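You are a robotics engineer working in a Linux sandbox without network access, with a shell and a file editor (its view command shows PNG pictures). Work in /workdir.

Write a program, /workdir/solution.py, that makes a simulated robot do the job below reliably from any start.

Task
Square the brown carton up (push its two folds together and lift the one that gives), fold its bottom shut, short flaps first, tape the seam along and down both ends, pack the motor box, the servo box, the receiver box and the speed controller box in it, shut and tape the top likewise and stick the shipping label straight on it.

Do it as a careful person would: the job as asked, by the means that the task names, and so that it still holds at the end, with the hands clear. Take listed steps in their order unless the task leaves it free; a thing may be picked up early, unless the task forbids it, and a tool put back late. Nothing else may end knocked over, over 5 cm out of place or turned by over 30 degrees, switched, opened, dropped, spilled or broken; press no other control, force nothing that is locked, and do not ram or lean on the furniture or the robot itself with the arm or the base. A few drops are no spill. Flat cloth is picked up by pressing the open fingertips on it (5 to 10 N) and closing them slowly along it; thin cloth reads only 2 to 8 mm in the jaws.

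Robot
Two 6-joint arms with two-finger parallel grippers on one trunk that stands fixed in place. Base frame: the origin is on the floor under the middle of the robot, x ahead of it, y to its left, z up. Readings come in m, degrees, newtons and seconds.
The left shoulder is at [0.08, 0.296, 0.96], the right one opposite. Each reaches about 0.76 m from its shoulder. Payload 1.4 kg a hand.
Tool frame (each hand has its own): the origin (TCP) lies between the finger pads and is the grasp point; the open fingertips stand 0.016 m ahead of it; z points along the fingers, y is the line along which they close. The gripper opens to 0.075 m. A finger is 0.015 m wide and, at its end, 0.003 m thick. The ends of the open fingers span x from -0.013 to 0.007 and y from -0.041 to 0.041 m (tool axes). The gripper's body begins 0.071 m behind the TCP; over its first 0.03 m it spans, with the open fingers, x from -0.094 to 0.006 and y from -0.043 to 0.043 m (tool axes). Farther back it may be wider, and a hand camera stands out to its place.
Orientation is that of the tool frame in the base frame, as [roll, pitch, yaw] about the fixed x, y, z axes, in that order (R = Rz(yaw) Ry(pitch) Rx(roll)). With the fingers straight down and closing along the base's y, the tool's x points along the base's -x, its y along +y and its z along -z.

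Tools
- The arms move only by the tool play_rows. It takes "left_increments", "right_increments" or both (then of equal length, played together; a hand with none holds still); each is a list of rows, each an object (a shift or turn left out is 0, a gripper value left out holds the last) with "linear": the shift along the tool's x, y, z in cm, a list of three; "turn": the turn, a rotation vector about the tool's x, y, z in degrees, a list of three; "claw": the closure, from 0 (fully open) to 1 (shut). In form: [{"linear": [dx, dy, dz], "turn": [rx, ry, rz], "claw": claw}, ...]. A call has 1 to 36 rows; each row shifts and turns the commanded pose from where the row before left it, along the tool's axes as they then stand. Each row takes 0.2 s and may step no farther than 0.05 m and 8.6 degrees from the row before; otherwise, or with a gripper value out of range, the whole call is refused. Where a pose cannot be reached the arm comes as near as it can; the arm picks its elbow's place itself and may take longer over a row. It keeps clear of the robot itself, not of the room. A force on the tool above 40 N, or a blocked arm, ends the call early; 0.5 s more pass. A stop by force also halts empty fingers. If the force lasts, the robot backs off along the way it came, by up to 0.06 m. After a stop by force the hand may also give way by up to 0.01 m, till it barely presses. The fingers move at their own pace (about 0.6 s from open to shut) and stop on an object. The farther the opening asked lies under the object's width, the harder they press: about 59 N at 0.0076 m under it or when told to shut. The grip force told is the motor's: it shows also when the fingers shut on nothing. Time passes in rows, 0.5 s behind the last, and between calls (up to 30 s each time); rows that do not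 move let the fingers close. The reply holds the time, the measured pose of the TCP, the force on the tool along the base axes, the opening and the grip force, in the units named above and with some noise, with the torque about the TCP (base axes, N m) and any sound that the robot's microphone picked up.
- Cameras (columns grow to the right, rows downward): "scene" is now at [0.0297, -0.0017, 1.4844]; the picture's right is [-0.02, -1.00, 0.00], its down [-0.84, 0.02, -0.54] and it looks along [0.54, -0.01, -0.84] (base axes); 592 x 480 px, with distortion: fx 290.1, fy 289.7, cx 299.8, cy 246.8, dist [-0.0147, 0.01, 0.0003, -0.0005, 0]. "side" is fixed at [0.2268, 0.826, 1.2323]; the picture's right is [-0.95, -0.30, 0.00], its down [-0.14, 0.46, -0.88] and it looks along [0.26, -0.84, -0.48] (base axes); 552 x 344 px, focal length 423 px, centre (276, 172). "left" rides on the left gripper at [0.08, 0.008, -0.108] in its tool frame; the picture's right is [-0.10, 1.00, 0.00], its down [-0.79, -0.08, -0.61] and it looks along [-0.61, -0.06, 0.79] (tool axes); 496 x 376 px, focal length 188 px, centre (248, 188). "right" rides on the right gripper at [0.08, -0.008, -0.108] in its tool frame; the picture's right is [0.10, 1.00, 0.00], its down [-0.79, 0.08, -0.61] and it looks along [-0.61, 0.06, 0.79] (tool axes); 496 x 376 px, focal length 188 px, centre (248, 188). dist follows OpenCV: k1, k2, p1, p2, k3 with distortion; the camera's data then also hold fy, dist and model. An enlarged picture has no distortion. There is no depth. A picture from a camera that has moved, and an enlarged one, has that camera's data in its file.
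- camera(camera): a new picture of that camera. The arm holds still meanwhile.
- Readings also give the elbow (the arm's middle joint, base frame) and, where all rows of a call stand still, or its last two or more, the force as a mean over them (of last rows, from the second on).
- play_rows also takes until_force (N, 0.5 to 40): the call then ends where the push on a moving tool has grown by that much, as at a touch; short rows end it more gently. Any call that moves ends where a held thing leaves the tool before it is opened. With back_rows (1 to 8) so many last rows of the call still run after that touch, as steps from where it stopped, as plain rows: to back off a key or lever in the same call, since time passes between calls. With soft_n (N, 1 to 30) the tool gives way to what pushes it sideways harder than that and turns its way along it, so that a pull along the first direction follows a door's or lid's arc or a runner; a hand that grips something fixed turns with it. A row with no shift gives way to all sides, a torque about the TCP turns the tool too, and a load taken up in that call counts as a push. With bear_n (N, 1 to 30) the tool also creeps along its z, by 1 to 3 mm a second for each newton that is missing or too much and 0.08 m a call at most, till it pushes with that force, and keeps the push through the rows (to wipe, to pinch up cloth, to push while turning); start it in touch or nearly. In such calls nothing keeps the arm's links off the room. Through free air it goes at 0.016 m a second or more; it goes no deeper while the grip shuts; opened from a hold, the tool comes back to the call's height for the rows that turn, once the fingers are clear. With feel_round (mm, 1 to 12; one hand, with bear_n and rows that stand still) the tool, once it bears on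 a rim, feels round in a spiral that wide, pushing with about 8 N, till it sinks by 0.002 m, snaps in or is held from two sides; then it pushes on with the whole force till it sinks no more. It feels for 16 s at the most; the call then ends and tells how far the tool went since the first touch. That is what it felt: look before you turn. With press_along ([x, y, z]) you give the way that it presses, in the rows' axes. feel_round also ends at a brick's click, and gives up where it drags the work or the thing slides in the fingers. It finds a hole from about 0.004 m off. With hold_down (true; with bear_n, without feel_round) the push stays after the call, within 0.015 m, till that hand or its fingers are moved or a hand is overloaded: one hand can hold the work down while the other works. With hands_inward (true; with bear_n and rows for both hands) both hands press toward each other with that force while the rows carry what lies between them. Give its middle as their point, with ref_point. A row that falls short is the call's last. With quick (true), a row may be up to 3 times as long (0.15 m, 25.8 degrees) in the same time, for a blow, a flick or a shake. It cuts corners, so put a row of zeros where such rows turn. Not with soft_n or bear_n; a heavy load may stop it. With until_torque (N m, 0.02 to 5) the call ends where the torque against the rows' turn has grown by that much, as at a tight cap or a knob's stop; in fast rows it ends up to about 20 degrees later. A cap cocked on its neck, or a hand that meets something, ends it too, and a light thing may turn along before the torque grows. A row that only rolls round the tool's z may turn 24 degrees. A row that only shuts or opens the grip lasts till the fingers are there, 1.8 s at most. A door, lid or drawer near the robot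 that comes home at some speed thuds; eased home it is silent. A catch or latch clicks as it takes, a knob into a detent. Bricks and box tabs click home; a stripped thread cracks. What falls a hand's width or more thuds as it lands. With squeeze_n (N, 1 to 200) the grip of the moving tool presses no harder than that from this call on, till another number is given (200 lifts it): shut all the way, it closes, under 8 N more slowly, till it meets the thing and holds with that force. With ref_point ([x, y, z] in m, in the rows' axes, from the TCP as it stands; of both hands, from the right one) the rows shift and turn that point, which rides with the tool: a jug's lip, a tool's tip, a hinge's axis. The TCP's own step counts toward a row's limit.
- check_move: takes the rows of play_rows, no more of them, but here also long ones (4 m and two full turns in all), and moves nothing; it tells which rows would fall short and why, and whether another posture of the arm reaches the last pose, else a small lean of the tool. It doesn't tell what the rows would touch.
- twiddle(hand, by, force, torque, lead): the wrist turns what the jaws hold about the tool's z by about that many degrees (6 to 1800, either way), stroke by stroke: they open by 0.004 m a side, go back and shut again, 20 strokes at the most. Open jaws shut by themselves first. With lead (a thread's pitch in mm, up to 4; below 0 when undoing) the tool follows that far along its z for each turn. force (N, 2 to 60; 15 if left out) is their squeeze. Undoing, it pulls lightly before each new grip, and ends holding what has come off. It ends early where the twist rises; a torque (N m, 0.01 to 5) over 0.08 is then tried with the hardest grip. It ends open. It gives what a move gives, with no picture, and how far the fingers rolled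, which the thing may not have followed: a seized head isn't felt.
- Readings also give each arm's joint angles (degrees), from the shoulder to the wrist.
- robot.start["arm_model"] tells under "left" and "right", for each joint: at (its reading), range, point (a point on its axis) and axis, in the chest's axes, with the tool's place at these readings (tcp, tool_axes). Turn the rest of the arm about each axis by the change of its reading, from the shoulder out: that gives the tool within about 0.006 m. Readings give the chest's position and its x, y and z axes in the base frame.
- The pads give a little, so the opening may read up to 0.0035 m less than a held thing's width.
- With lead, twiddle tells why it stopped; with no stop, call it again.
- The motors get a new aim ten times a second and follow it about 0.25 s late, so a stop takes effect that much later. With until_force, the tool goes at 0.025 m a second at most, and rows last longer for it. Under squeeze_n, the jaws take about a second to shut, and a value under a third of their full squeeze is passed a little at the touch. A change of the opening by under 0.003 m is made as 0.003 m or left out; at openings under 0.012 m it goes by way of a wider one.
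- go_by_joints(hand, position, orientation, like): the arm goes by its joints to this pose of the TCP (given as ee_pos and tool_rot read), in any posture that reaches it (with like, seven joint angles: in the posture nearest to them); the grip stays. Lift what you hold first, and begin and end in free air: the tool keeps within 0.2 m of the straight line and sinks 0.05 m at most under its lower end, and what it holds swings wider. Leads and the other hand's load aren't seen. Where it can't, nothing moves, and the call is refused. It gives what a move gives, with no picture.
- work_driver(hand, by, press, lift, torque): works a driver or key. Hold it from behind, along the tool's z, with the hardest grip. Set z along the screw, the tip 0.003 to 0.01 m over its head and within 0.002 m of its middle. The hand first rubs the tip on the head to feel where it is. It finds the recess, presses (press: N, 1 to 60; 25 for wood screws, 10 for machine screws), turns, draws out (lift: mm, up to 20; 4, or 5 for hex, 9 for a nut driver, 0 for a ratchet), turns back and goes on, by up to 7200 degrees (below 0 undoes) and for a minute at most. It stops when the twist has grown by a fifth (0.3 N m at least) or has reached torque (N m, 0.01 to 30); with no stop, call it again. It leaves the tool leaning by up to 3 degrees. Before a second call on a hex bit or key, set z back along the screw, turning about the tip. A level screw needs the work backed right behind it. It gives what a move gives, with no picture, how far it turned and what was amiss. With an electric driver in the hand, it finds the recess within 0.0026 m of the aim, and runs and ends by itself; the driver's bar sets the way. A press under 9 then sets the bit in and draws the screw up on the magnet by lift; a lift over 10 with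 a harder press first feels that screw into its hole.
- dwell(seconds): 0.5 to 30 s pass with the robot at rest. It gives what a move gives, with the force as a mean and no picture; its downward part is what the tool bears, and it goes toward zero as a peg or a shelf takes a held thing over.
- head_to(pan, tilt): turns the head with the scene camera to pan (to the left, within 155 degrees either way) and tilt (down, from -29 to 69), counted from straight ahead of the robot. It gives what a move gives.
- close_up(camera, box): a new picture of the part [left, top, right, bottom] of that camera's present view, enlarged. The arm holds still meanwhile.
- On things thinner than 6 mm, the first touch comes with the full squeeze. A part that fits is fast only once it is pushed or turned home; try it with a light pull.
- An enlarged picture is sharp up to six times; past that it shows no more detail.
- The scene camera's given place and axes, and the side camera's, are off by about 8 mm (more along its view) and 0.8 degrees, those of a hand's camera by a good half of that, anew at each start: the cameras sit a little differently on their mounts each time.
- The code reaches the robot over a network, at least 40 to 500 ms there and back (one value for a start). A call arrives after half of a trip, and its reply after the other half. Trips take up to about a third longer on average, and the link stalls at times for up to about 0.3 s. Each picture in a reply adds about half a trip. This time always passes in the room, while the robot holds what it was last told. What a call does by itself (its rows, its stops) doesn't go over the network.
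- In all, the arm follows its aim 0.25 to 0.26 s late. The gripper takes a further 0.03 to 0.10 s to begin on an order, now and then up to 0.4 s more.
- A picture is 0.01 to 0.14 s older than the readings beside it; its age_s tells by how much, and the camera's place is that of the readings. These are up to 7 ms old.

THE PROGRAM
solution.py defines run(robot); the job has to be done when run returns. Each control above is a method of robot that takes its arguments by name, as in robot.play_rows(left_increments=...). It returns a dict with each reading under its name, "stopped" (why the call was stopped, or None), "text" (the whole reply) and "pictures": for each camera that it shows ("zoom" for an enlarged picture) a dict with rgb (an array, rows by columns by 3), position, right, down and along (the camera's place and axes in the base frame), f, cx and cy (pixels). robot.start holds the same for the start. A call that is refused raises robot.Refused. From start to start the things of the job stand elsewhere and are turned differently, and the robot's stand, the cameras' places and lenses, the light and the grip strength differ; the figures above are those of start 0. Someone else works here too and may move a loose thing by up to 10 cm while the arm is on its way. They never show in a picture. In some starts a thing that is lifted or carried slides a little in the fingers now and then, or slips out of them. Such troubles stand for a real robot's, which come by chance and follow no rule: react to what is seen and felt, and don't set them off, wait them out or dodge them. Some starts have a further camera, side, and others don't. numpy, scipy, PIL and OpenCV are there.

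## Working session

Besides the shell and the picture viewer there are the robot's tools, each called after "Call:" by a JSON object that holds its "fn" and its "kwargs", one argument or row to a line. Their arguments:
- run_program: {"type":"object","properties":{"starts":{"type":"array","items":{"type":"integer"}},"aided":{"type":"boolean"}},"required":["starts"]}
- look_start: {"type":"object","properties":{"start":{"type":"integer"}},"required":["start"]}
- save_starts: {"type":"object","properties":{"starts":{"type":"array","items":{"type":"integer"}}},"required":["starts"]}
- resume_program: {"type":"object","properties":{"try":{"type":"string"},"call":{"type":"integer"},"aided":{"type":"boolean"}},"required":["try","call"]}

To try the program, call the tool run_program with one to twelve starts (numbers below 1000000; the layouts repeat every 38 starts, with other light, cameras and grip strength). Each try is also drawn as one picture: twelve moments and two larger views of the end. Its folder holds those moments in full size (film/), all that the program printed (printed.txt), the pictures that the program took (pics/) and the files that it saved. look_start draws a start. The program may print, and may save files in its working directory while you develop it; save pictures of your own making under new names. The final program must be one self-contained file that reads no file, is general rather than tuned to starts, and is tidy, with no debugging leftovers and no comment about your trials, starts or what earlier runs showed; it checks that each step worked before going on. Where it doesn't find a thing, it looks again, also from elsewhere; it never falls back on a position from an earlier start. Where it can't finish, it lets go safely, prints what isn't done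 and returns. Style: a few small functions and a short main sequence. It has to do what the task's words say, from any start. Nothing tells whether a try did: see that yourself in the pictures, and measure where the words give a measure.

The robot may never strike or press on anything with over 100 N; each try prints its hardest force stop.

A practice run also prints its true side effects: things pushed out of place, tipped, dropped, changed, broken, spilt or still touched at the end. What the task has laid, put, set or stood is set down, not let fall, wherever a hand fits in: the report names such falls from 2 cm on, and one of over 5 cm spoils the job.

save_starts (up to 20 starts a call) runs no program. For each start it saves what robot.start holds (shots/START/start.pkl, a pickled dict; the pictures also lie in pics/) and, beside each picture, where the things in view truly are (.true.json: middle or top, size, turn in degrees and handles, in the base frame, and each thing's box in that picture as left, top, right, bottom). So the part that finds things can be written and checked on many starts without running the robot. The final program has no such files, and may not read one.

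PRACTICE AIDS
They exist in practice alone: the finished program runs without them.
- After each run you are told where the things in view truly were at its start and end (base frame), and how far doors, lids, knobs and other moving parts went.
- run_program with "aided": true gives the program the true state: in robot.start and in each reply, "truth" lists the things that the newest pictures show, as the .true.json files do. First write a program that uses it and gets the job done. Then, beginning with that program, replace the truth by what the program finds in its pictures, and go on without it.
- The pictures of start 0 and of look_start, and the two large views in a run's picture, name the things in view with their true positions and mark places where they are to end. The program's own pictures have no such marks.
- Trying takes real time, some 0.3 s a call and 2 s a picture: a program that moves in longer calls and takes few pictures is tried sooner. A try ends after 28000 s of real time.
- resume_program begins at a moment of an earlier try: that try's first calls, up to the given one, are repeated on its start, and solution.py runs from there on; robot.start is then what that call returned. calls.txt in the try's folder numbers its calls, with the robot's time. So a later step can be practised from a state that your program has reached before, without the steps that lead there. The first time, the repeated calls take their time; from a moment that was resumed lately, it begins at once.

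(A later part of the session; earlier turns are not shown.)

```bash
cd /workdir && cat src/body.py src/see.py
```

```text
LEVEL = np.eye(3)
TABLE_BLOCK = vec(0.6, 0.1, 0.36), LEVEL, vec(0.5, 0.8, 0.36)
FIXED = [(vec(0.04, 0, 0.5), LEVEL, vec(0.123, 0.44, 0.358)), (vec(-0.06, 0, 1.2), LEVEL, vec(0.04, 0.04, 0.4)),
         (vec(0.045, 0.3, 0.9), LEVEL, vec(0.062, 0.062, 0.052)), (vec(0.045, -0.3, 0.9), LEVEL, vec(0.062, 0.062, 0.052)),
         (vec(1.1, 0, 1.0), LEVEL, vec(0.2, 1.0, 0.5))]


def side_bench(front, right):
    """Blocks for the higher bench beyond the table's right edge and for what stands on it."""
    return [(vec(front + back + 0.4, right - aside - 0.4, (top + 0.87) / 2), LEVEL, vec(0.4, 0.4, (top - 0.87) / 2))
            for back, aside, top in ((0.175, 0.012, 0.93), (0.26, 0.02, 1.1), (0.16, 0.17, 1.5))]


UNKNOWN = [(vec(0.6, 0.1, 0.38), LEVEL, vec(0.45, 0.8, 0.385)), (vec(0.6, 0.5, 0.4), LEVEL, vec(0.28, 0.3, 0.4)),
           (vec(0.8, 0.05, 0.85), LEVEL, vec(0.18, 0.4, 0.13)), *side_bench(0.2, -0.38)]


def arm_balls(hand, q, gap=0.0, load=()):
    """The arm in one or many postures as balls (x, y, z, radius), fingers first, with what it holds last."""
    tool = [(-0.003, y * (gap / 2 + 0.002), 0.010, 0.006) for y in (-1, 1)]
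    tool += [(x, y * (gap / 2 + 0.003), z, 0.010) for y in (-1, 1)
             for x, z in ((-0.005, -0.008), (-0.004, -0.03), (-0.024, -0.03), (-0.004, -0.055), (-0.03, -0.055), (-0.052, -0.055))]
    tool += [(x, y, -0.086, 0.017) for x in (-0.011, -0.044, -0.077) for y in (-0.028, 0, 0.028)]
    tool += [(-0.044, 0, z, 0.033) for z in (-0.115, -0.14, -0.166)]
    tool += [(0.02, 0, -0.125, 0.008), (0.05, 0, -0.122, 0.008), (0.088, 0, -0.118, 0.02)]
    wrist = [(0, 0, 0.062, 0.038), (-0.04, 0, 0.045, 0.035), (-0.074, 0, 0, 0.045)]
    fore = [(-t, 0, 0, 0.04) for t in (0.05, 0.1, 0.15, 0.2)]
    upper = [(0, 0, 0, 0.05), (0, 0, -0.08, 0.045)]
    frames = links(hand, np.atleast_2d(q))
    balls = []
    for k, local in ((3, tool), (2, wrist), (1, fore), (0, upper), (3, load)):
        (p, R), local = frames[k], np.reshape(local, (-1, 4))
        middles = p[:, None] + local[:, :3] @ R.transpose(0, 2, 1)
        balls.append(np.concatenate([middles, np.broadcast_to(local[:, 3:], middles.shape[:2] + (1,))], axis=2))
    return np.concatenate(balls, axis=1)


def clearance(balls, blocks, others=None):
    """For each posture, the least distance from its balls to any block (middle, axes, half sizes) or other ball."""
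    least = np.ones(balls.shape[:-1])
    for middle, axes, half in blocks:
        out = np.abs((balls[..., :3] - middle) @ axes) - half
        least = np.minimum(least, np.linalg.norm(np.maximum(out, 0), axis=-1) + np.minimum(out.max(axis=-1), 0))
    if others is not None:
        apart = cdist(balls[..., :3].reshape(-1, 3), others[:, :3]) - others[:, 3]
        least = np.minimum(least, apart.min(axis=1).reshape(least.shape))
    return (least - balls[..., 3]).min(axis=-1)


def stride(a, b, step=2.0):
    return np.linspace(a, b, int(np.abs(b - a).max() / step) + 2)


def find_route(start, goal, room, keep=0.025):
    """Postures from start to goal, joined by straight lines in the joints, along which room(postures) stays clear."""
    ends = np.array([start, goal])
    tight = np.minimum(room(ends) - 0.002, keep)

    def free(a, b):
        way = stride(a, b)
        need = np.min([t + 0.0008 * np.abs(way - end).max(axis=1) for t, end in zip(tight, ends)], axis=0)
        return (room(way) >= np.minimum(need, keep)).all()
    if free(start, goal):
        return [start, goal]
    dice = np.random.default_rng(0)
    trees = [[start]], [[goal]]
    for turn in range(1500):
        grown, other = trees[turn % 2], trees[1 - turn % 2]
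        aim = np.clip(start + (goal - start) * dice.uniform() + dice.normal(0, 15 + turn / 25, 6), JOINT_LOW + 8, JOINT_HIGH - 8)
        way = min(grown, key=lambda w: np.linalg.norm(w[-1] - aim))
        aim = way[-1] + (aim - way[-1]) * min(1, 30 / np.linalg.norm(aim - way[-1]))
        if not free(way[-1], aim):
            continue
        grown.append(way + [aim])
        back = min(other, key=lambda w: np.linalg.norm(w[-1] - aim))
        if free(aim, back[-1]):
            way = (way + [aim] + back[::-1])[::1 - 2 * (turn % 2)]
            short, k = [start], 0
            while k < len(way) - 1:
                k = next(j for j in range(len(way) - 1, k, -1) if j == k + 1 or free(way[k], way[j]))
                short.append(way[k])
            return short
    raise Trouble("no free way for the arm")


def project(pic, points):
    d = np.atleast_2d(points) - pic["position"]
    return np.stack([d @ pic["right"], d @ pic["down"]], axis=-1) * pic["f"] / np.maximum(d @ pic["along"], 1e-3)[..., None] + (pic["cx"], pic["cy"])


def cast(pic, pixels, height, normal=Z):
    """Where the rays through pixels meet a plane."""
    uv = (np.atleast_2d(pixels) - (pic["cx"], pic["cy"])) / pic["f"]
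    rays = pic["along"] + uv[:, :1] * pic["right"] + uv[:, 1:] * pic["down"]
    return pic["position"] + rays * ((height - pic["position"] @ normal) / (rays @ normal))[:, None]


def pixel_size(pic, place):
    return (place - pic["position"]) @ pic["along"] / pic["f"]


def frame_round(pic, place, half):
    """The part of a picture (left, top, right, bottom) that shows this much to each side of a place."""
    size, middle = vec(*pic["rgb"].shape[1::-1]), project(pic, place)[0]
    reach = half / pixel_size(pic, place) * vec(1, 0.85)
    return np.r_[np.clip(middle - reach, 0, size - 16), np.clip(middle + reach, 16, size)].astype(int)


def cropped(pic, place, half):
    left, top, right, bottom = frame_round(pic, place, half)
    return dict(pic, cx=pic["cx"] - left, cy=pic["cy"] - top, **{key: pic[key][top:bottom, left:right] for key in ("rgb", "shown")})


def colours(rgb):
    """Hue in degrees, saturation and brightness."""
    return np.moveaxis(cv2.cvtColor(cv2.GaussianBlur(rgb.astype(np.float32) / 255, (0, 0), 0.7), cv2.COLOR_RGB2HSV), -1, 0)


def cleaned(mask, close, cut):
    mask = cv2.morphologyEx(mask.astype(np.uint8), cv2.MORPH_CLOSE, cv2.getStructuringElement(cv2.MORPH_ELLIPSE, (int(close) | 1,) * 2))
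    return cv2.morphologyEx(mask, cv2.MORPH_OPEN, cv2.getStructuringElement(cv2.MORPH_ELLIPSE, (int(cut) | 1,) * 2))


def outlines(mask, least):
    """Convex outlines of a mask's patches of at least so many pixels, the largest first."""
    found = sorted(cv2.findContours(mask, cv2.RETR_EXTERNAL, cv2.CHAIN_APPROX_SIMPLE)[0], key=cv2.contourArea, reverse=True)
    return [cv2.convexHull(c)[:, 0] + 0.5 for c in found[:5] if cv2.contourArea(c) > least]


def whole(pic, outline):
    """Whether a patch stays clear of the picture's borders."""
    return outline.min() > 2 and (outline.max(axis=0) < vec(*pic["shown"].shape[::-1]) - 2).all()


def coloured(pic, hue, spread, least):
    h, s, v = colours(pic["rgb"])
    return cleaned(cleaned((np.abs(wrap(h - hue)) < spread) & (s > least) & (v > 0.1), 1, 3), 5, 3)


def covered(pic, corners):
    """The mask of what the hull of these corners covers."""
    return cv2.fillConvexPoly(np.zeros_like(pic["shown"]), cv2.convexHull(np.int32(16 * (corners - 0.5))), 1, cv2.LINE_8, 4) * pic["shown"]


def overlap(pic, panels, outline):
    """How well a convex thing's panels and a patch's outline cover each other, from 0 to 1."""
    corners = np.concatenate([panels[:, 0] + i * panels[:, 1] + j * panels[:, 2] for i in (-1, 1) for j in (-1, 1)])
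    thing, patch = covered(pic, project(pic, corners)), covered(pic, outline)
    return (thing & patch).sum() / max((thing | patch).sum(), 1)


class Edges:
    """A picture's edges by direction, to which things made of flat panels (middle and two half sides) are fitted."""

    def __init__(self, pic, place):
        self.pic, mm = pic, 0.001 / pixel_size(pic, place)

        def blurred(image, width):
            return cv2.GaussianBlur(image, (0, 0), max(width * mm, 0.6))
        logs = np.log(blurred(pic["rgb"].astype(np.float32), 0.9) + 15) @ np.float32([(0, 0, 1.5), (1, -2, -1.5), (0, 2, 0)])
        down, right = np.gradient((logs - blurred(logs, 4)) * np.float32(mm), axis=(0, 1))
        a, b = (down * down - right * right).sum(axis=2), (2 * down * right).sum(axis=2)
        scale = cv2.dilate(np.hypot(a, b), np.ones((int(5 * mm) | 1,) * 2)) + E0 ** 2
        lines = [np.float32(np.maximum(a * cosd(2 * t) - b * sind(2 * t), 0) / scale) for t in range(0, 180, 15)]
        shown = cv2.erode(pic["shown"], np.ones((3, 3)))
        self.maps = [np.array([(np.hypot(1, width) * (blurred(m, width) - blurred(m, 9)) - G0) * shown for m in lines], np.float32) for width in (3.2, 1.7, 0.8)]

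    def samples(self, panels, step=0.01):
        """Points on the panels' visible edges, and the piece of edge that each stands for."""
        middles, u, v = np.moveaxis(panels, 1, 0)
        starts, sides = np.concatenate([middles - u - v, middles - u + v] + [middles - u - v, middles + u - v]), 2 * np.concatenate([u, u, v, v])
        counts = np.ceil(np.linalg.norm(sides, axis=1) / step - 1e-6).astype(int)
        pieces = np.repeat(sides / counts[:, None], counts, axis=0)
        points = np.repeat(starts, counts, axis=0) + pieces * np.concatenate([np.arange(n) + 0.5 for n in counts])[:, None]
        normals, rays = np.cross(u, v), self.pic["position"] - points
        rays /= np.linalg.norm(rays, axis=1)[:, None]
        depth = ((middles * normals).sum(axis=1) - points @ normals.T) / (rays @ normals.T + 1e-12)
        inside = [np.abs(points @ w.T + depth * (rays @ w.T) - (middles * w).sum(axis=1)) < (w * w).sum(axis=1) for w in (u, v)]
        seen = ~((depth > 0.0015) & inside[0] & inside[1]).any(axis=1)
        return points[seen], pieces[seen]

    def strokes(self, points, pieces, level):
        """The direction class and the length in the picture of each piece, shared among pieces that cover each other."""
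        uv, size = project(self.pic, points), pixel_size(self.pic, points.mean(axis=0))
        run = (project(self.pic, points + pieces) - uv) @ (1, 1j) + 1e-6
        pairs = cKDTree(uv).query_pairs(np.abs(run).max(), output_type="ndarray")
        i, j = np.vstack([pairs, pairs[:, ::-1]]).T
        apart = (uv[i] - uv[j]) @ (1, 1j) * np.abs(run[j]) / run[j]
        cover = np.exp(-(apart.imag * size / (0.005, 0.0035, 0.003)[level]) ** 2) * np.maximum(1 - np.abs(apart.real / run[j]), 0) * np.cos(np.angle(run[i] / run[j])) ** 16
        return np.rint(np.angle(run, deg=True) / 15).astype(int) % 12, np.abs(run) * size / (1 + np.bincount(i, cover, len(run)))

    def support(self, points, pieces, level, shifts):
        """The length of edge that the picture bears out, less what it does not, for each shift."""
        way, lengths = self.strokes(points, pieces, level)
        u, v = np.moveaxis(project(self.pic, points + shifts[:, None]).astype(int), -1, 0)
        maps = self.maps[level]
        inside = (u >= 0) & (u < maps.shape[2]) & (v >= 0) & (v < maps.shape[1])
        return (maps[way, v * inside, u * inside] * inside) @ lengths

    def slide(self, shape, x, reach, step, yaws, level):
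        """Poses near x (place, yaw, further values) with their support, the best first."""
        line = np.arange(-int(reach / step), int(reach / step) + 1) * step
        shifts = np.stack(np.meshgrid(line, line, 0), axis=-1).reshape(-1, 3)
        found = []
        for yaw in yaws:
            turned = np.r_[x[:2], x[2] + yaw, x[3:]]
            scores = self.support(*self.samples(shape(turned), (0.02, 0.01, 0.006)[level]), level, shifts)
            found.append((scores.max(), np.r_[x[:2] + shifts[scores.argmax(), :2], turned[2:]]))
        return sorted(found, key=lambda f: -f[0])

    def fit(self, shape, starts, reach, turn, free=()):
        """The values that fit shape(x) best, their support and its share of the edges. free: index and trial values."""
        grain = np.degrees(0.014 / np.linalg.norm(np.ptp(self.samples(shape(starts[0]))[0], axis=0)))
        found = []
        for _, x in [best for x in starts for best in self.slide(shape, x, reach, 0.005, np.arange(-turn, turn + grain, grain), 0)[:3 - (len(starts) > 1)]]:
            for level, step in ((1, 0.0025), (1, 0.0015), (2, 0.0007)):
                for index, values in free:
                    trials = [np.r_[x[:index], value, x[index + 1:]] for value in values if step > 0.002 or abs(value - x[index]) < 13]
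                    x = max((self.slide(shape, trial, 3.1 * step, step, [0], level)[0] for trial in trials), key=lambda f: f[0])[1]
                score, x = self.slide(shape, x, 3.1 * step, step, np.linspace(-1, 1, 7) * grain * step / 0.0025, level)[0]
            found.append((score, x))
        score, x = max(found, key=lambda f: f[0])
        return x, score, score / self.strokes(*self.samples(shape(x)), 2)[1].sum()


def faces(middle, axes, half):
    """A block's six panels."""
    sides = (axes * half).T
    return np.array([(middle + k * sides[i], sides[i - 1], sides[i - 2]) for i in range(3) for k in (-1, 1)])


def spot_table(pic):
    """The table's front, right and left edges, and the block that the leaning instruction card takes up."""
    xs, ys = np.arange(0.14, 0.95, 0.004), np.arange(-0.7, 0.85, 0.004)
    uv = project(pic, np.stack(np.meshgrid(xs, ys, TABLE, indexing="ij"), axis=-1)[:, :, 0]).astype(np.float32) - 0.5
    h, s, v = colours(cv2.remap(pic["rgb"], uv, None, cv2.INTER_LINEAR))
    wood = (np.abs(h - 38) < 18) & (s > 0.22)
    light = np.median(v[wood & (v > 0.3)])
    wood = cleaned(wood & (v > 0.55 * light), 3, 9)
    front = np.median(xs[wood[:, np.abs(ys - 0.1) < 0.4].argmax(axis=0)])
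    rows = wood[(xs > front + 0.02) & (xs < front + 0.25)]
    right, left = np.percentile(ys[rows.argmax(axis=1)], 40), np.percentile(ys[::-1][rows[:, ::-1].argmax(axis=1)], 60)
    paper = cleaned((s < 0.2) & (v > 0.75 * light) & (xs > front + 0.3)[:, None] & (ys > right), 3, 5)
    for outline in outlines(paper, 1500)[:1]:
        hull = np.column_stack([xs[0] + 0.004 * outline[:, 1], ys[0] + 0.004 * outline[:, 0], 0 * outline[:, 0]])
        hull = hull[np.argsort(hull[:, 1])]
        yaw = min(np.arange(-25, 26.0), key=lambda t: -(hull - hull.mean(axis=0)).dot(rot(Z, t)[:, 0]).min())
        axes = rot(Z, yaw)
        local = hull @ axes
        foot = local[local[:, 0] < local[:, 0].min() + 0.03]
        middle = axes @ vec(foot[:, 0].min() + 0.075, (foot[:, 1].min() + foot[:, 1].max()) / 2, TABLE + 0.12)
        return (front, right, left), (middle, axes @ rot(Y, 31), vec(0.012, np.ptp(foot[:, 1]) / 2 + 0.01, 0.15))


def spot_box(pic, name, floor=TABLE):
    """A box as a block, its x axis along the longer level side, whichever face it lies on."""
    half, colour = BOXES[name]
    mask, found = coloured(pic, *colour), [(0.06, None)]
    for outline in outlines(mask, 60):
        middle = cast(pic, (outline.min(axis=0) + outline.max(axis=0)) / 2, floor + half[2])[0]
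        if not whole(pic, outline) or not 0.0012 < cv2.contourArea(np.float32(outline)) * pixel_size(pic, middle) ** 2 < 0.011:
            continue
        edges = Edges(cropped(pic, middle, 0.09), middle)
        for order, doubt in (((0, 1, 2), 1), ((0, 2, 1), 0.8), ((1, 2, 0), 0.8)):
            sizes = vec(*half)[list(order)]

            def block(x):
                return vec(x[0], x[1], floor + sizes[2]), rot(Z, x[2]), sizes
            x, _, share = edges.fit(lambda x: faces(*block(x)), [vec(*middle[:2], 0)], 0.016, 90)
            found.append((doubt * share * overlap(pic, faces(*block(x)), outline), block(x)))
    return max(found, key=lambda f: f[0])[1]


def spot_label(pic, height=FEEDER_TOP):
    """The label's middle and its axes, x along its length and away from the robot."""
    _, s, v = colours(pic["rgb"])
    paper = (s < 0.2) & (v > 0.6 * np.percentile(v * (s < 0.2), 99.7))
    mm = 0.001 / np.clip(pixel_size(pic, cast(pic, vec(*v.shape[::-1]) / 2, height)[0]), 0.0002, 0.003)

    def sheet(x):
        return np.array([(vec(x[0], x[1], height), *(rot(Z, x[2]) * LABEL).T[:2])])
    for outline in outlines(cleaned(paper, 7 * mm, 14 * mm), 3000 * mm * mm):
        rim = cast(pic, outline, height)
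        if whole(pic, outline) and 0.006 < cv2.contourArea(np.float32(rim[:, :2])) < 0.011:
            middle = (rim.min(axis=0) + rim.max(axis=0)) / 2
            x = Edges(cropped(pic, middle, 0.11), middle).fit(sheet, [vec(*middle[:2], 0)], 0.016, 90)[0]
            place, axes = sheet(x)[0, 0], rot(Z, wrap(x[2], 180))
            beside = covered(pic, project(pic, place + CUBE * (0.035, 0.05, 0) @ axes.T)) > covered(pic, project(pic, place + CUBE * (0.06, 0.043, 0) @ axes.T))
            if overlap(pic, sheet(x), outline) > 0.75 and paper[beside].sum() < 0.15 * beside.sum():
                return place, axes


def spot_gun(pic):
    """The roller's place and the axes of the tape gun as it lies on its side, from its red hub and handle."""
    red = coloured(pic, 0, 13, 0.4)
    for outline in outlines(red, 100):
        rim = np.float32(cast(pic, outline, TABLE + 0.058)[:, :2] * 1000)
        hub, radius = cv2.minEnclosingCircle(rim)
        hub = vec(hub[0] / 1000, hub[1] / 1000, TABLE + 0.029)
        spokes = cast(pic, np.argwhere(red)[:, ::-1] + 0.5, hub[2]) - hub
        handle = spokes[np.abs(np.linalg.norm(spokes, axis=1) - 0.15) < 0.022]
        if abs(radius - 35) < 4 and cv2.contourArea(rim) > 2.7 * radius ** 2 and len(handle) * pixel_size(pic, hub) ** 2 > 0.0005:
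            axes = rot(Z, heading(-np.median(handle, axis=0)) - 10.8)
            return hub - axes @ HUB_PLACE, axes


def spot_handle(pic, gun):
    """The tape gun's pose from the outline of its red handle in a close picture, if that lies about where it is expected."""
    offset, half = GUN_BLOCKS[1]
    middle = gun[0] + gun[1] @ offset

    def moved(x):
        return middle + vec(x[0], x[1], 0) / 400, gun[1] @ rot(Z, x[2])

    def misfit(x, patch):
        place, axes = moved(x)
        bar = cv2.convexHull(np.float32(project(pic, place + (CUBE * half) @ axes.T)))
        common = cv2.intersectConvexConvex(bar, patch)[0]
        return -common / (cv2.contourArea(bar) + cv2.contourArea(patch) - common)
    for outline in outlines(coloured(pic, 0, 9, 0.4), 300):
        fits = [minimize(misfit, start, (np.float32(outline),), "Nelder-Mead", options={"initial_simplex": start + 2 * np.eye(4, 3)})
                for start in 5.0 * CUBE[::2] * (1, 1, 0)]
        best = min(fits, key=lambda fit: fit.fun)
        if best.fun < -0.75 and np.abs(best.x).max() < 14:
            place, axes = moved(best.x)
            return place - axes @ offset, axes


def spot_fingertips(pic, pose, gap, reach):
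    """The pixels of the two fingertips, dark against the table, within this many millimetres of where the pose has them."""
    rgb = cv2.GaussianBlur(pic["rgb"], (0, 0), 0.8).astype(np.float32)
    dark = np.clip((200 - 3 * rgb.max(axis=2) + 2 * rgb.min(axis=2)) / 80, 0, 1)
    mm = 0.001 / pixel_size(pic, pose[0])
    r, n, slack = int(20 * mm), int(reach * mm), int(2.5 * mm)
    tips, scores = [], []
    for side in (-1, 1):
        uv = project(pic, pose[0] + ((FINGER + gap / 2 * Y) * (1, side, 1)) @ pose[1].T)
        tip = uv[:4].mean(axis=0)
        shape = cv2.fillConvexPoly(np.zeros((2 * r + 1,) * 2, np.uint8), cv2.convexHull(np.int32(16 * (uv - tip + r))), 255, cv2.LINE_AA, 4)
        near = np.exp(-(np.hypot(*np.mgrid[-r:r + 1, -r:r + 1]) / 0.7 / np.linalg.norm(uv[4:].mean(axis=0) - tip)) ** 4)
        rim = np.float32((shape - cv2.GaussianBlur(np.float32(shape), (0, 0), 1.5 * mm)) * near)
        rim /= np.where(rim > 0, rim[rim > 0].sum(), -rim[rim < 0].sum())
        scores.append(cv2.matchTemplate(cv2.getRectSubPix(dark, (2 * (r + n) + 1,) * 2, tuple(tip - 0.5)), rim, cv2.TM_CCORR))
        tips.append(tip)
    grid = np.stack(np.meshgrid(*[np.arange(-n, n + 1)] * 2), axis=-1)
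    both = grid.reshape(-1, 2)[sum(cv2.dilate(score, np.ones((2 * slack + 1,) * 2)) for score in scores).argmax()]
    scores = [score * (np.abs(grid - both).max(axis=-1) <= slack) for score in scores]
    if min(score.max() for score in scores) > 0.45:
        return np.array([tip + np.average(grid, (0, 1), np.maximum(score - 0.93 * score.max(), 0)) for tip, score in zip(tips, scores)])
```

```bash
cd /workdir && cat src/carton.py src/rig.py src/look.py
```

```text
def carton_axes(yaw, roll):
    """Columns: along the seam, toward the bottom end, and across. Roll 0 lies with the bottom end to the seam's left."""
    return rot(Z, yaw) @ rot(X, roll)


def carton_panels(x, roll):
    """The four walls, the four bottom flaps and the four top flaps, long ones first, for place, yaw, shear and flap angles."""
    s, u, w = carton_axes(x[2], roll).T
    d = sind(x[3]) * w - cosd(x[3]) * s
    middle = vec(x[0], x[1], TABLE + {90: 0.1265, 270: 0.0525}.get(roll, 0.0035 + 0.075 * sind(x[3])))
    sides = [(k * 0.075 * d, s, 0.105, k * w, 0.0505) for k in (-1, 1)] + [(k * 0.105 * s, d, 0.075, k * np.cross(u, d), 0.047) for k in (-1, 1)]
    walls = [(middle + m + 0.00175 * out, half * t, high * u) for m, t, half, out, high in sides]
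    flaps = []
    for (end, (m, t, half, out, high)), angle in zip(itertools.product((1, -1), sides), x[4:]):
        leaf = 0.0378 * (end * u * cosd(angle) - out * sind(angle))
        flaps.append((middle + m + 0.00175 * out + end * high * u + leaf, (half - 0.003) * t, leaf))
    return np.array(walls + flaps)


def between(a, b, t):
    return a[0] + (b[0] - a[0]) * t, a[1] @ Rotation.from_rotvec(t * turn_of(a[1].T @ b[1]), degrees=True).as_matrix()


def jacobian(hand, q, point):
    """How a point of the tool (in tool axes) shifts for each joint's turn, in metres a radian."""
    def place(q):
        p, R = pose_at(hand, q)
        return p + R @ point
    return np.column_stack([place(q + 0.01 * d) - place(q) for d in np.eye(6)]) / np.radians(0.01)


def nudged(hand, pose, by):
    """A pose after the joints have turned by so many degrees."""
    q = joints_for(hand, *pose)
    p, R = pose_at(hand, q + by)
    return pose[0] + p - pose_at(hand, q)[0], R


def loaded(hand, pose, force, point=TIP):
    """The aim that leaves the soft arm at this pose while it pushes with this force."""
    if not np.any(force):
        return pose
    return nudged(hand, pose, np.degrees(jacobian(hand, joints_for(hand, *pose), point).T @ force / STIFFNESS))


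def at(place, R, point=TIP):
    """The tool pose that brings a point of the tool to a place."""
    return place - R @ point, R


def up(pose, by):
    return pose[0] + by * Z, pose[1]


def sag(hand, q):
    """How far the links give under their own weight, as degrees in each joint."""
    (elbow, _), (knuckle, _), (wrist, _), (p, R) = links(hand, q + np.vstack([np.zeros(6), 0.01 * np.eye(6)]))
    energy = (5.9 * (p + R @ vec(-0.035, 0, -0.1)) + 4.4 * wrist + 9.8 * knuckle + 11.8 * elbow)[:, 2]
    return FLEX * (energy[1:] - energy[0]) / np.radians(0.01)


def true_pose(hand, q, error):
    """Where the tool is for a posture (with its sag), given the joints' zero errors and the arm's shift in millimetres."""
    p, R = pose_at(hand, q + error[:6])
    return p + error[6:] / 1000, R


def remounted(pic, error, read=(np.zeros(3), LEVEL), true=(np.zeros(3), LEVEL)):
    """A picture whose camera is corrected for the error of its mount (degrees, millimetres) and of the hand that bears it."""
    turn = true[1] @ Rotation.from_rotvec(error[:3], degrees=True).as_matrix() @ read[1].T
    position = true[0] + true[1] @ (read[1].T @ (vec(*pic["position"]) - read[0]) + error[3:] / 1000)
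    return dict(pic, position=position, **{key: turn @ pic[key] for key in ("right", "down", "along")})


class Rig:
    """The robot, with its poses and pictures corrected by the calibration, and what it knows of the things round it."""

    def __init__(self, robot):
        self.robot, self.reply, self.view = robot, robot.start, None
        self.error = {hand: np.zeros(9) for hand in HANDS}
        self.mount = {camera: np.zeros(6) for camera in HANDS + ("scene",)}
        self.sent = {hand: self.read(hand) for hand in HANDS}
        self.seen, self.things, self.load = {}, {"table": [TABLE_BLOCK]}, {hand: () for hand in HANDS}
        self.edges = self.carton = self.roll = self.station = self.seam = self.home = self.rest = None
        self.taken, self.heard = {}, ""
        self.weight = {hand: (0.0, TIP) for hand in HANDS}

    def read(self, hand):
        return vec(*self.reply[hand + "_ee_pos"]), Rotation.from_euler("xyz", self.reply[hand + "_tool_rot"], degrees=True).as_matrix()

    def posture(self, hand, pose):
        q = joints_for(hand, *pose)
        return q + sag(hand, q)

    def joints(self, hand, pose):
        """The joint readings (and the sag) that go with a true pose."""
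        return joints_for(hand, pose[0] - self.error[hand][6:] / 1000, pose[1]) - self.error[hand][:6]

    def pose(self, hand):
        return true_pose(hand, self.posture(hand, self.read(hand)), self.error[hand])

    def aim(self, hand):
        pose = true_pose(hand, self.posture(hand, self.sent[hand]), self.error[hand])
        return loaded(hand, pose, -self.weight[hand][0] * Z, self.weight[hand][1])

    def order(self, hand, pose):
        q = self.joints(hand, loaded(hand, pose, self.weight[hand][0] * Z, self.weight[hand][1]))
        if margin(q) < -5:
            raise Trouble("the %s hand cannot reach %s" % (hand, pose[0].round(2)))
        return pose_at(hand, q - sag(hand, q))

    def tip(self, hand):
        p, R = self.pose(hand)
        return p + R @ TIP

    def force(self, hand):
        return vec(*self.reply[hand + "_contact_force"])

    def gap(self, hand):
        return self.reply[hand + "_finger_gap"]

    def move(self, ways, step=0.035, turn=7.0, claw=None, **options):
        """Leads one or both hands through way points, in step with each other. Tells whether it ran to the end."""
        count = max(len(way) for way in ways.values())
        ways = {hand: [self.sent[hand]] + [self.order(hand, way[min(k, len(way) - 1)]) for k in range(count)] for hand, way in ways.items()}
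        poses = {hand: [] for hand in ways}
        for k in range(count):
            rows = int(np.ceil(max([1.0] + [max(np.linalg.norm(w[k + 1][0] - w[k][0]) / step,
                                                np.linalg.norm(turn_of(w[k][1].T @ w[k + 1][1])) / turn) for w in ways.values()])))
            for hand, w in ways.items():
                poses[hand] += [between(w[k], w[k + 1], (i + 1) / rows) for i in range(rows)]
        for first in range(0, len(poses[hand]), 36):
            call = {}
            for hand in ways:
                call[hand + "_increments"] = rows = []
                for p, R in poses[hand][first:first + 36]:
                    p0, R0 = self.sent[hand]
                    rows.append({"linear": (100 * R0.T @ (p - p0)).tolist(), "turn": turn_of(R0.T @ R).tolist()})
                    if claw is not None:
                        rows[-1]["claw"] = float(claw)
                    self.sent[hand] = p, R
            self.reply = self.robot.play_rows(**call, **options)
            self.heard += "".join(self.reply["text"].partition("heard:")[2].splitlines()[:1])
            if self.reply["stopped"] or "out of reach" in self.reply["text"]:
                self.sent.update({hand: self.read(hand) for hand in (HANDS if self.reply["stopped"] else ways)})
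                return False
        return True

    def settle(self, goals):
        """Makes up for what the joints' friction has left of the way to a pose in free air."""
        return self.move({hand: [nudged(hand, self.aim(hand), self.joints(hand, goal) - self.joints(hand, self.pose(hand)))] for hand, goal in goals.items()})

    def grip(self, hand, opening, **options):
        return self.move({hand: [self.aim(hand)]}, claw=1 - opening / OPEN, **options)

    def balls(self, hand, q=None, gap=None):
        q = self.joints(hand, self.pose(hand)) if q is None else q
        balls = arm_balls(hand, q + self.error[hand][:6], self.gap(hand) if gap is None else gap, self.load[hand])
        return balls + np.r_[self.error[hand][6:] / 1000, 0]

    def room(self, hand, gap=None, but=()):
        """A function that tells how much room the arm has in given postures, with all else as it stands now."""
        other = self.balls(OTHER[hand])[0] + (0, 0, 0, 0.012)
        blocks = FIXED + [block for name, parts in self.things.items() if name not in but for block in parts]
        return lambda q: clearance(self.balls(hand, q, gap), blocks, None if OTHER[hand] in but else other)

    def ease(self, hand, poses, gap=None, but=()):
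        """The least room or reach that the arm has left in these poses."""
        postures = np.array([self.joints(hand, pose) for pose in poses])
        spare = leeway(postures)
        return spare if spare < 0 else min(spare, self.room(hand, gap, but)(postures).min())

    def route(self, hand, goal, gap=None):
        self.order(hand, goal)
        way = find_route(self.joints(hand, self.aim(hand)), self.joints(hand, goal), self.room(hand, max(self.gap(hand), gap or 0)))
        return [true_pose(hand, q, self.error[hand]) for a, b in zip(way, way[1:]) for q in stride(a, b, 6.0)[1:]]

    def travel(self, hand, goal, then=(), opening=None):
        """Takes a hand through free air to a pose, and straight on through further ones."""
        claw = None if opening is None else 1 - opening / OPEN
        way = self.route(hand, goal, opening) + list(then)
        if not self.move({hand: way}, step=0.045, turn=8.0, claw=claw):
            raise Trouble("the %s arm was stopped on its way" % hand)
        if np.linalg.norm(self.pose(hand)[0] - way[-1][0]) > 0.007 and not self.weight[hand][0]:
            self.sent[hand] = self.order(hand, self.pose(hand))
            self.move({hand: way[-1:]})

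    def picture(self, camera, place=None, half=None):
        """A new picture, enlarged round a place if one is given, with a mask of what the arms leave to be seen."""
        if place is None:
            pic = self.robot.camera(camera=camera)["pictures"][camera]
        else:
            box = frame_round(self.view if camera == "scene" else self.picture(camera), place, half)
            pic = self.robot.close_up(camera=camera, box=box.tolist())["pictures"]["zoom"]
        pic = remounted(pic, self.mount[camera], *([] if camera == "scene" else [self.read(camera), self.pose(camera)]))
        pic["shown"] = np.ones(pic["rgb"].shape[:2], np.uint8)
        for ball in np.concatenate([self.balls(hand)[0] for hand in HANDS]):
            if pixel_size(pic, ball[:3]) * pic["f"] > 0.04 + ball[3]:
                cv2.circle(pic["shown"], np.int32(project(pic, ball[:3])[0]).tolist(), int((ball[3] + 0.003) / pixel_size(pic, ball[:3])), 0, -1)
        return pic


def panel_block(panel):
    middle, u, v = panel
    return middle, np.column_stack([unit(u), unit(v), unit(np.cross(u, v))]), vec(np.linalg.norm(u), np.linalg.norm(v), 0.002)


def note(rig, name, found):
    """Remembers where a thing is, and the blocks that the arms must keep out of."""
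    rig.seen[name] = found
    if name == "tape gun":
        rig.things[name] = [(found[0] + found[1] @ middle, found[1], half) for middle, half in GUN_BLOCKS]
    elif name == "label":
        rig.things["feeder"] = [(found[0] + found[1] @ vec(0.015, 0, -0.037), found[1], vec(0.073, 0.06, 0.039))]
    else:
        rig.things[name] = [found]
    return found


def park(rig, hands=HANDS):
    for hand in hands:
        if np.abs(joints_for(hand, *rig.pose(hand)) - AWAY).max() > 8:
            rig.travel(hand, pose_at(hand, AWAY))


def table_views(rig):
    park(rig)
    return [rig.picture("scene", vec(0.5, y, TABLE), 0.34) for y in (-0.22, 0.1, 0.45)]


def other_views(rig):
    """Pictures of the whole table, from the head and then from each hand."""
    yield from table_views(rig)
    for hand, y in itertools.product(HANDS, (0.35, 0.1)):
        rig.travel(hand, (vec(0.3, y * SIDE[hand], 1.02), rot(Y, -20) @ DOWN))
        pic = rig.picture(hand)
        park(rig)
        yield pic


def find(rig, name, pictures=None):
    """Looks for the gun, the label or a box: in the pictures given or where it was last, and then elsewhere."""
    spot = {"tape gun": spot_gun, "label": spot_label}.get(name, lambda pic: spot_box(pic, name))
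    if pictures is None:
        pictures = [rig.picture("scene", rig.things.get(name, [rig.seen[name]])[0][0], 0.24 if name == "tape gun" else 0.16)]
    for pic in itertools.chain(pictures, other_views(rig)):
        found = spot(pic)
        if found is not None:
            return note(rig, name, found)
    raise Trouble("the %s is not to be seen" % name)


def note_carton(rig, x, roll):
    rig.carton, rig.roll = x, roll
    rig.things["carton"] = [panel_block(panel) for panel in carton_panels(x, roll)]


def fit_carton(rig, reach, turn, free=(), rolls=None):
    """The carton's values and roll as the head camera shows it now, near those expected, and how well they are borne out."""
    place = vec(*rig.carton[:2], TABLE + 0.05)
    edges = Edges(rig.picture("scene", place, 0.26 + reach / 2), place)
    starts = [rig.carton.copy() for _ in range(4 if free else 1)]
    for (index, values), k in itertools.product(free, (1, 2, 3)):
        starts[k][index] = values[(len(values) - 1) * (k - 1) * 2 // 5]
    fits = [(*edges.fit(lambda x: carton_panels(x, roll), starts, reach, turn, free), roll) for roll in rolls or [rig.roll]]
    x, _, share, roll = max(fits, key=lambda f: f[1])
    return x, roll, share


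def find_carton(rig, free=(), rolls=None):
    """Looks at the carton with the arms out of the way. free: index and trial values of its shear or flaps."""
    park(rig)
    if rig.carton[3] > 60 and all(index != 3 for index, _ in free):
        free = [(3, np.arange(78, 103, 2)), *free]
    for reach, turn, enough in ((0.04, 15, 0.075), (0.15, 50, 0.04)):
        x, roll, share = fit_carton(rig, reach, turn, free, rolls)
        if share > enough:
            note_carton(rig, x, roll)
            return x
    raise Trouble("the carton does not stand as it should")


def follow_carton(rig, reach, free=()):
    """Looks at the carton past the arms, and tells how far it has shifted."""
    before = rig.carton
    x, roll, share = fit_carton(rig, reach, 10, free)
    if share > 0.05:
        note_carton(rig, x, roll)
    return np.linalg.norm(rig.carton[:2] - before[:2])


def survey(rig):
    pictures = table_views(rig)
    rig.edges, card = spot_table(rig.picture("scene", vec(0.5, 0.1, TABLE), 0.8))
    for name in ("tape gun", "label", *BOXES):
        find(rig, name, pictures)
    middle = vec(0.47, 0.1, TABLE)
    note_carton(rig, Edges(pictures[1], middle).fit(lambda x: carton_panels(x, 0), [np.r_[middle[:2], 90, 2, np.zeros(8)]], 0.17, 180)[0], 0)
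    rig.things["card"], rig.things["bench"] = [card], side_bench(*rig.edges[:2])
    rig.things.pop("unknown", None)


def fingertip_misfit(pic, pose, gap, pixels):
    """In millimetres."""
    tips = pose[0] + ((FINGER[:4].mean(axis=0) + gap / 2 * Y) * [(1, -1, 1), (1, 1, 1)]) @ pose[1].T
    return ((project(pic, tips) - pixels) * 1000 * pixel_size(pic, pose[0])).ravel()


def show_fingers(rig, hand):
    """Shows the open fingers to the head camera in many postures, and sets the hand's own camera by them."""
    sightings = []
    for posture in SHOWN:
        rig.travel(hand, pose_at(hand, vec(*posture)), opening=OPEN)
        pose, gap = rig.pose(hand), rig.gap(hand)
        pic = rig.picture("scene", pose[0], 0.11)
        pixels = spot_fingertips(pic, pose, gap, 36)
        if pixels is not None:
            sightings.append((hand, rig.posture(hand, rig.read(hand)), pic, gap, pixels))
        if not rig.mount[hand].any():
            own = rig.picture(hand, pose[0] + pose[1] @ TIP, 0.065)
            pixels = spot_fingertips(own, pose, gap, 14)
            if pixels is not None:
                rig.mount[hand] = least_squares(lambda e: np.r_[fingertip_misfit(remounted(own, e, pose, pose), pose, gap, pixels) / 0.3,
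                                                                e / CAMERA_DOUBT * 2], np.zeros(6)).x
    park(rig, [hand])
    if len(sightings) < 7:
        raise Trouble("the %s fingers are not to be seen" % hand)
    return sightings


def adjust(rig, sightings, touches):
    """Fits the head camera's place and the arms' errors to the fingertips seen and the table felt."""
    def misfit(x):
        error = dict(zip(HANDS, x[6:].reshape(2, 9)))
        seen = [fingertip_misfit(remounted(pic, x[:6]), true_pose(hand, q, error[hand]), *rest) for hand, q, pic, *rest in sightings]
        felt = [1000 * (lowest(true_pose(hand, q, error[hand])) - height) for hand, q, height in touches]
        usual = [1000 * (true_pose(hand, q + sag(hand, q), error[hand])[0] - pose_at(hand, q)[0]) - USUAL_SHIFT for hand in HANDS for q in [USUAL]]
        return np.r_[np.ravel(seen) / 0.6, np.ravel(felt) / 0.6, np.ravel(usual) / 2.5, x / np.r_[CAMERA_DOUBT, ARM_DOUBT, ARM_DOUBT]]
    x = least_squares(misfit, np.zeros(24), method="lm").x
    x = least_squares(misfit, x, loss="soft_l1", f_scale=2, max_nfev=8).x
    rig.mount["scene"], rig.error = x[:6], dict(zip(HANDS, x[6:].reshape(2, 9)))


def lowest(pose):
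    """The height of the lowest corner of the shut fingertips."""
    return pose[0][2] + (np.vstack([FINGER[:4], FINGER[:4] * (1, -1, 1)]) @ pose[1][2]).min()


def table_spots(rig, wish, edge=0.04):
    """Places on the table, the nearest to a wish first."""
    front, right, left = rig.edges
    spots = np.array(list(itertools.product(np.arange(front + edge, 0.66, 0.015), np.arange(right + edge, left - edge, 0.015), [TABLE])))
    return spots[np.argsort(np.linalg.norm(spots[:, :2] - wish[:2], axis=1))]


def feel_down(rig, hand, pose, first):
    """Lowers the hand in small steps from so far over a pose till it bears on something. Tells how far the arm has given."""
    rig.move({hand: [up(pose, first)]})
    idle = rig.force(hand)[2]
    for height in np.arange(first - 0.0025, -0.026, -0.0025):
        if rig.reply["stopped"]:
            break
        rig.move({hand: [up(pose, height)]})
        if rig.force(hand)[2] > idle + 8:
            return 0.0012 * (rig.force(hand)[2] - idle) * np.sum((pose[0][:2] - (0.06, 0.3 * SIDE[hand])) ** 2)
    raise Trouble("the table is not to be felt")


def touch_table(rig, hand, wish):
    """Sets the shut fingertips lightly on a free spot of the table. Tells the posture and the height that it stands for."""
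    for spot in table_spots(rig, wish):
        pose = at(spot, rot(Z, heading(spot - vec(0.06, 0.3 * SIDE[hand], 0))) @ rot(Y, -120 * max(wish[0] - 0.4, 0)) @ DOWN)
        if rig.ease(hand, [pose, up(pose, 0.05)], 0, ["table"]) > 0.03:
            rig.travel(hand, up(pose, 0.05), opening=0)
            give = feel_down(rig, hand, pose, 0.018)
            touch = hand, rig.posture(hand, rig.read(hand)), TABLE - give
            rig.move({hand: [up(pose, 0.05)]})
            return [touch]
    return []


def calibrate(rig):
    rig.reply = rig.robot.head_to(pan=10, tilt=55)
    rig.things["unknown"] = UNKNOWN
    park(rig)
    rig.view = rig.picture("scene")
    sightings = [sighting for hand in HANDS for sighting in show_fingers(rig, hand)]
    adjust(rig, sightings, [])
    survey(rig)
    touches = []
    for hand in HANDS:
        touches += touch_table(rig, hand, vec(0.3, 0.33 * SIDE[hand])) + touch_table(rig, hand, vec(0.58, 0.15 * SIDE[hand]))
        park(rig, [hand])
    adjust(rig, sightings, touches)
    survey(rig)
```

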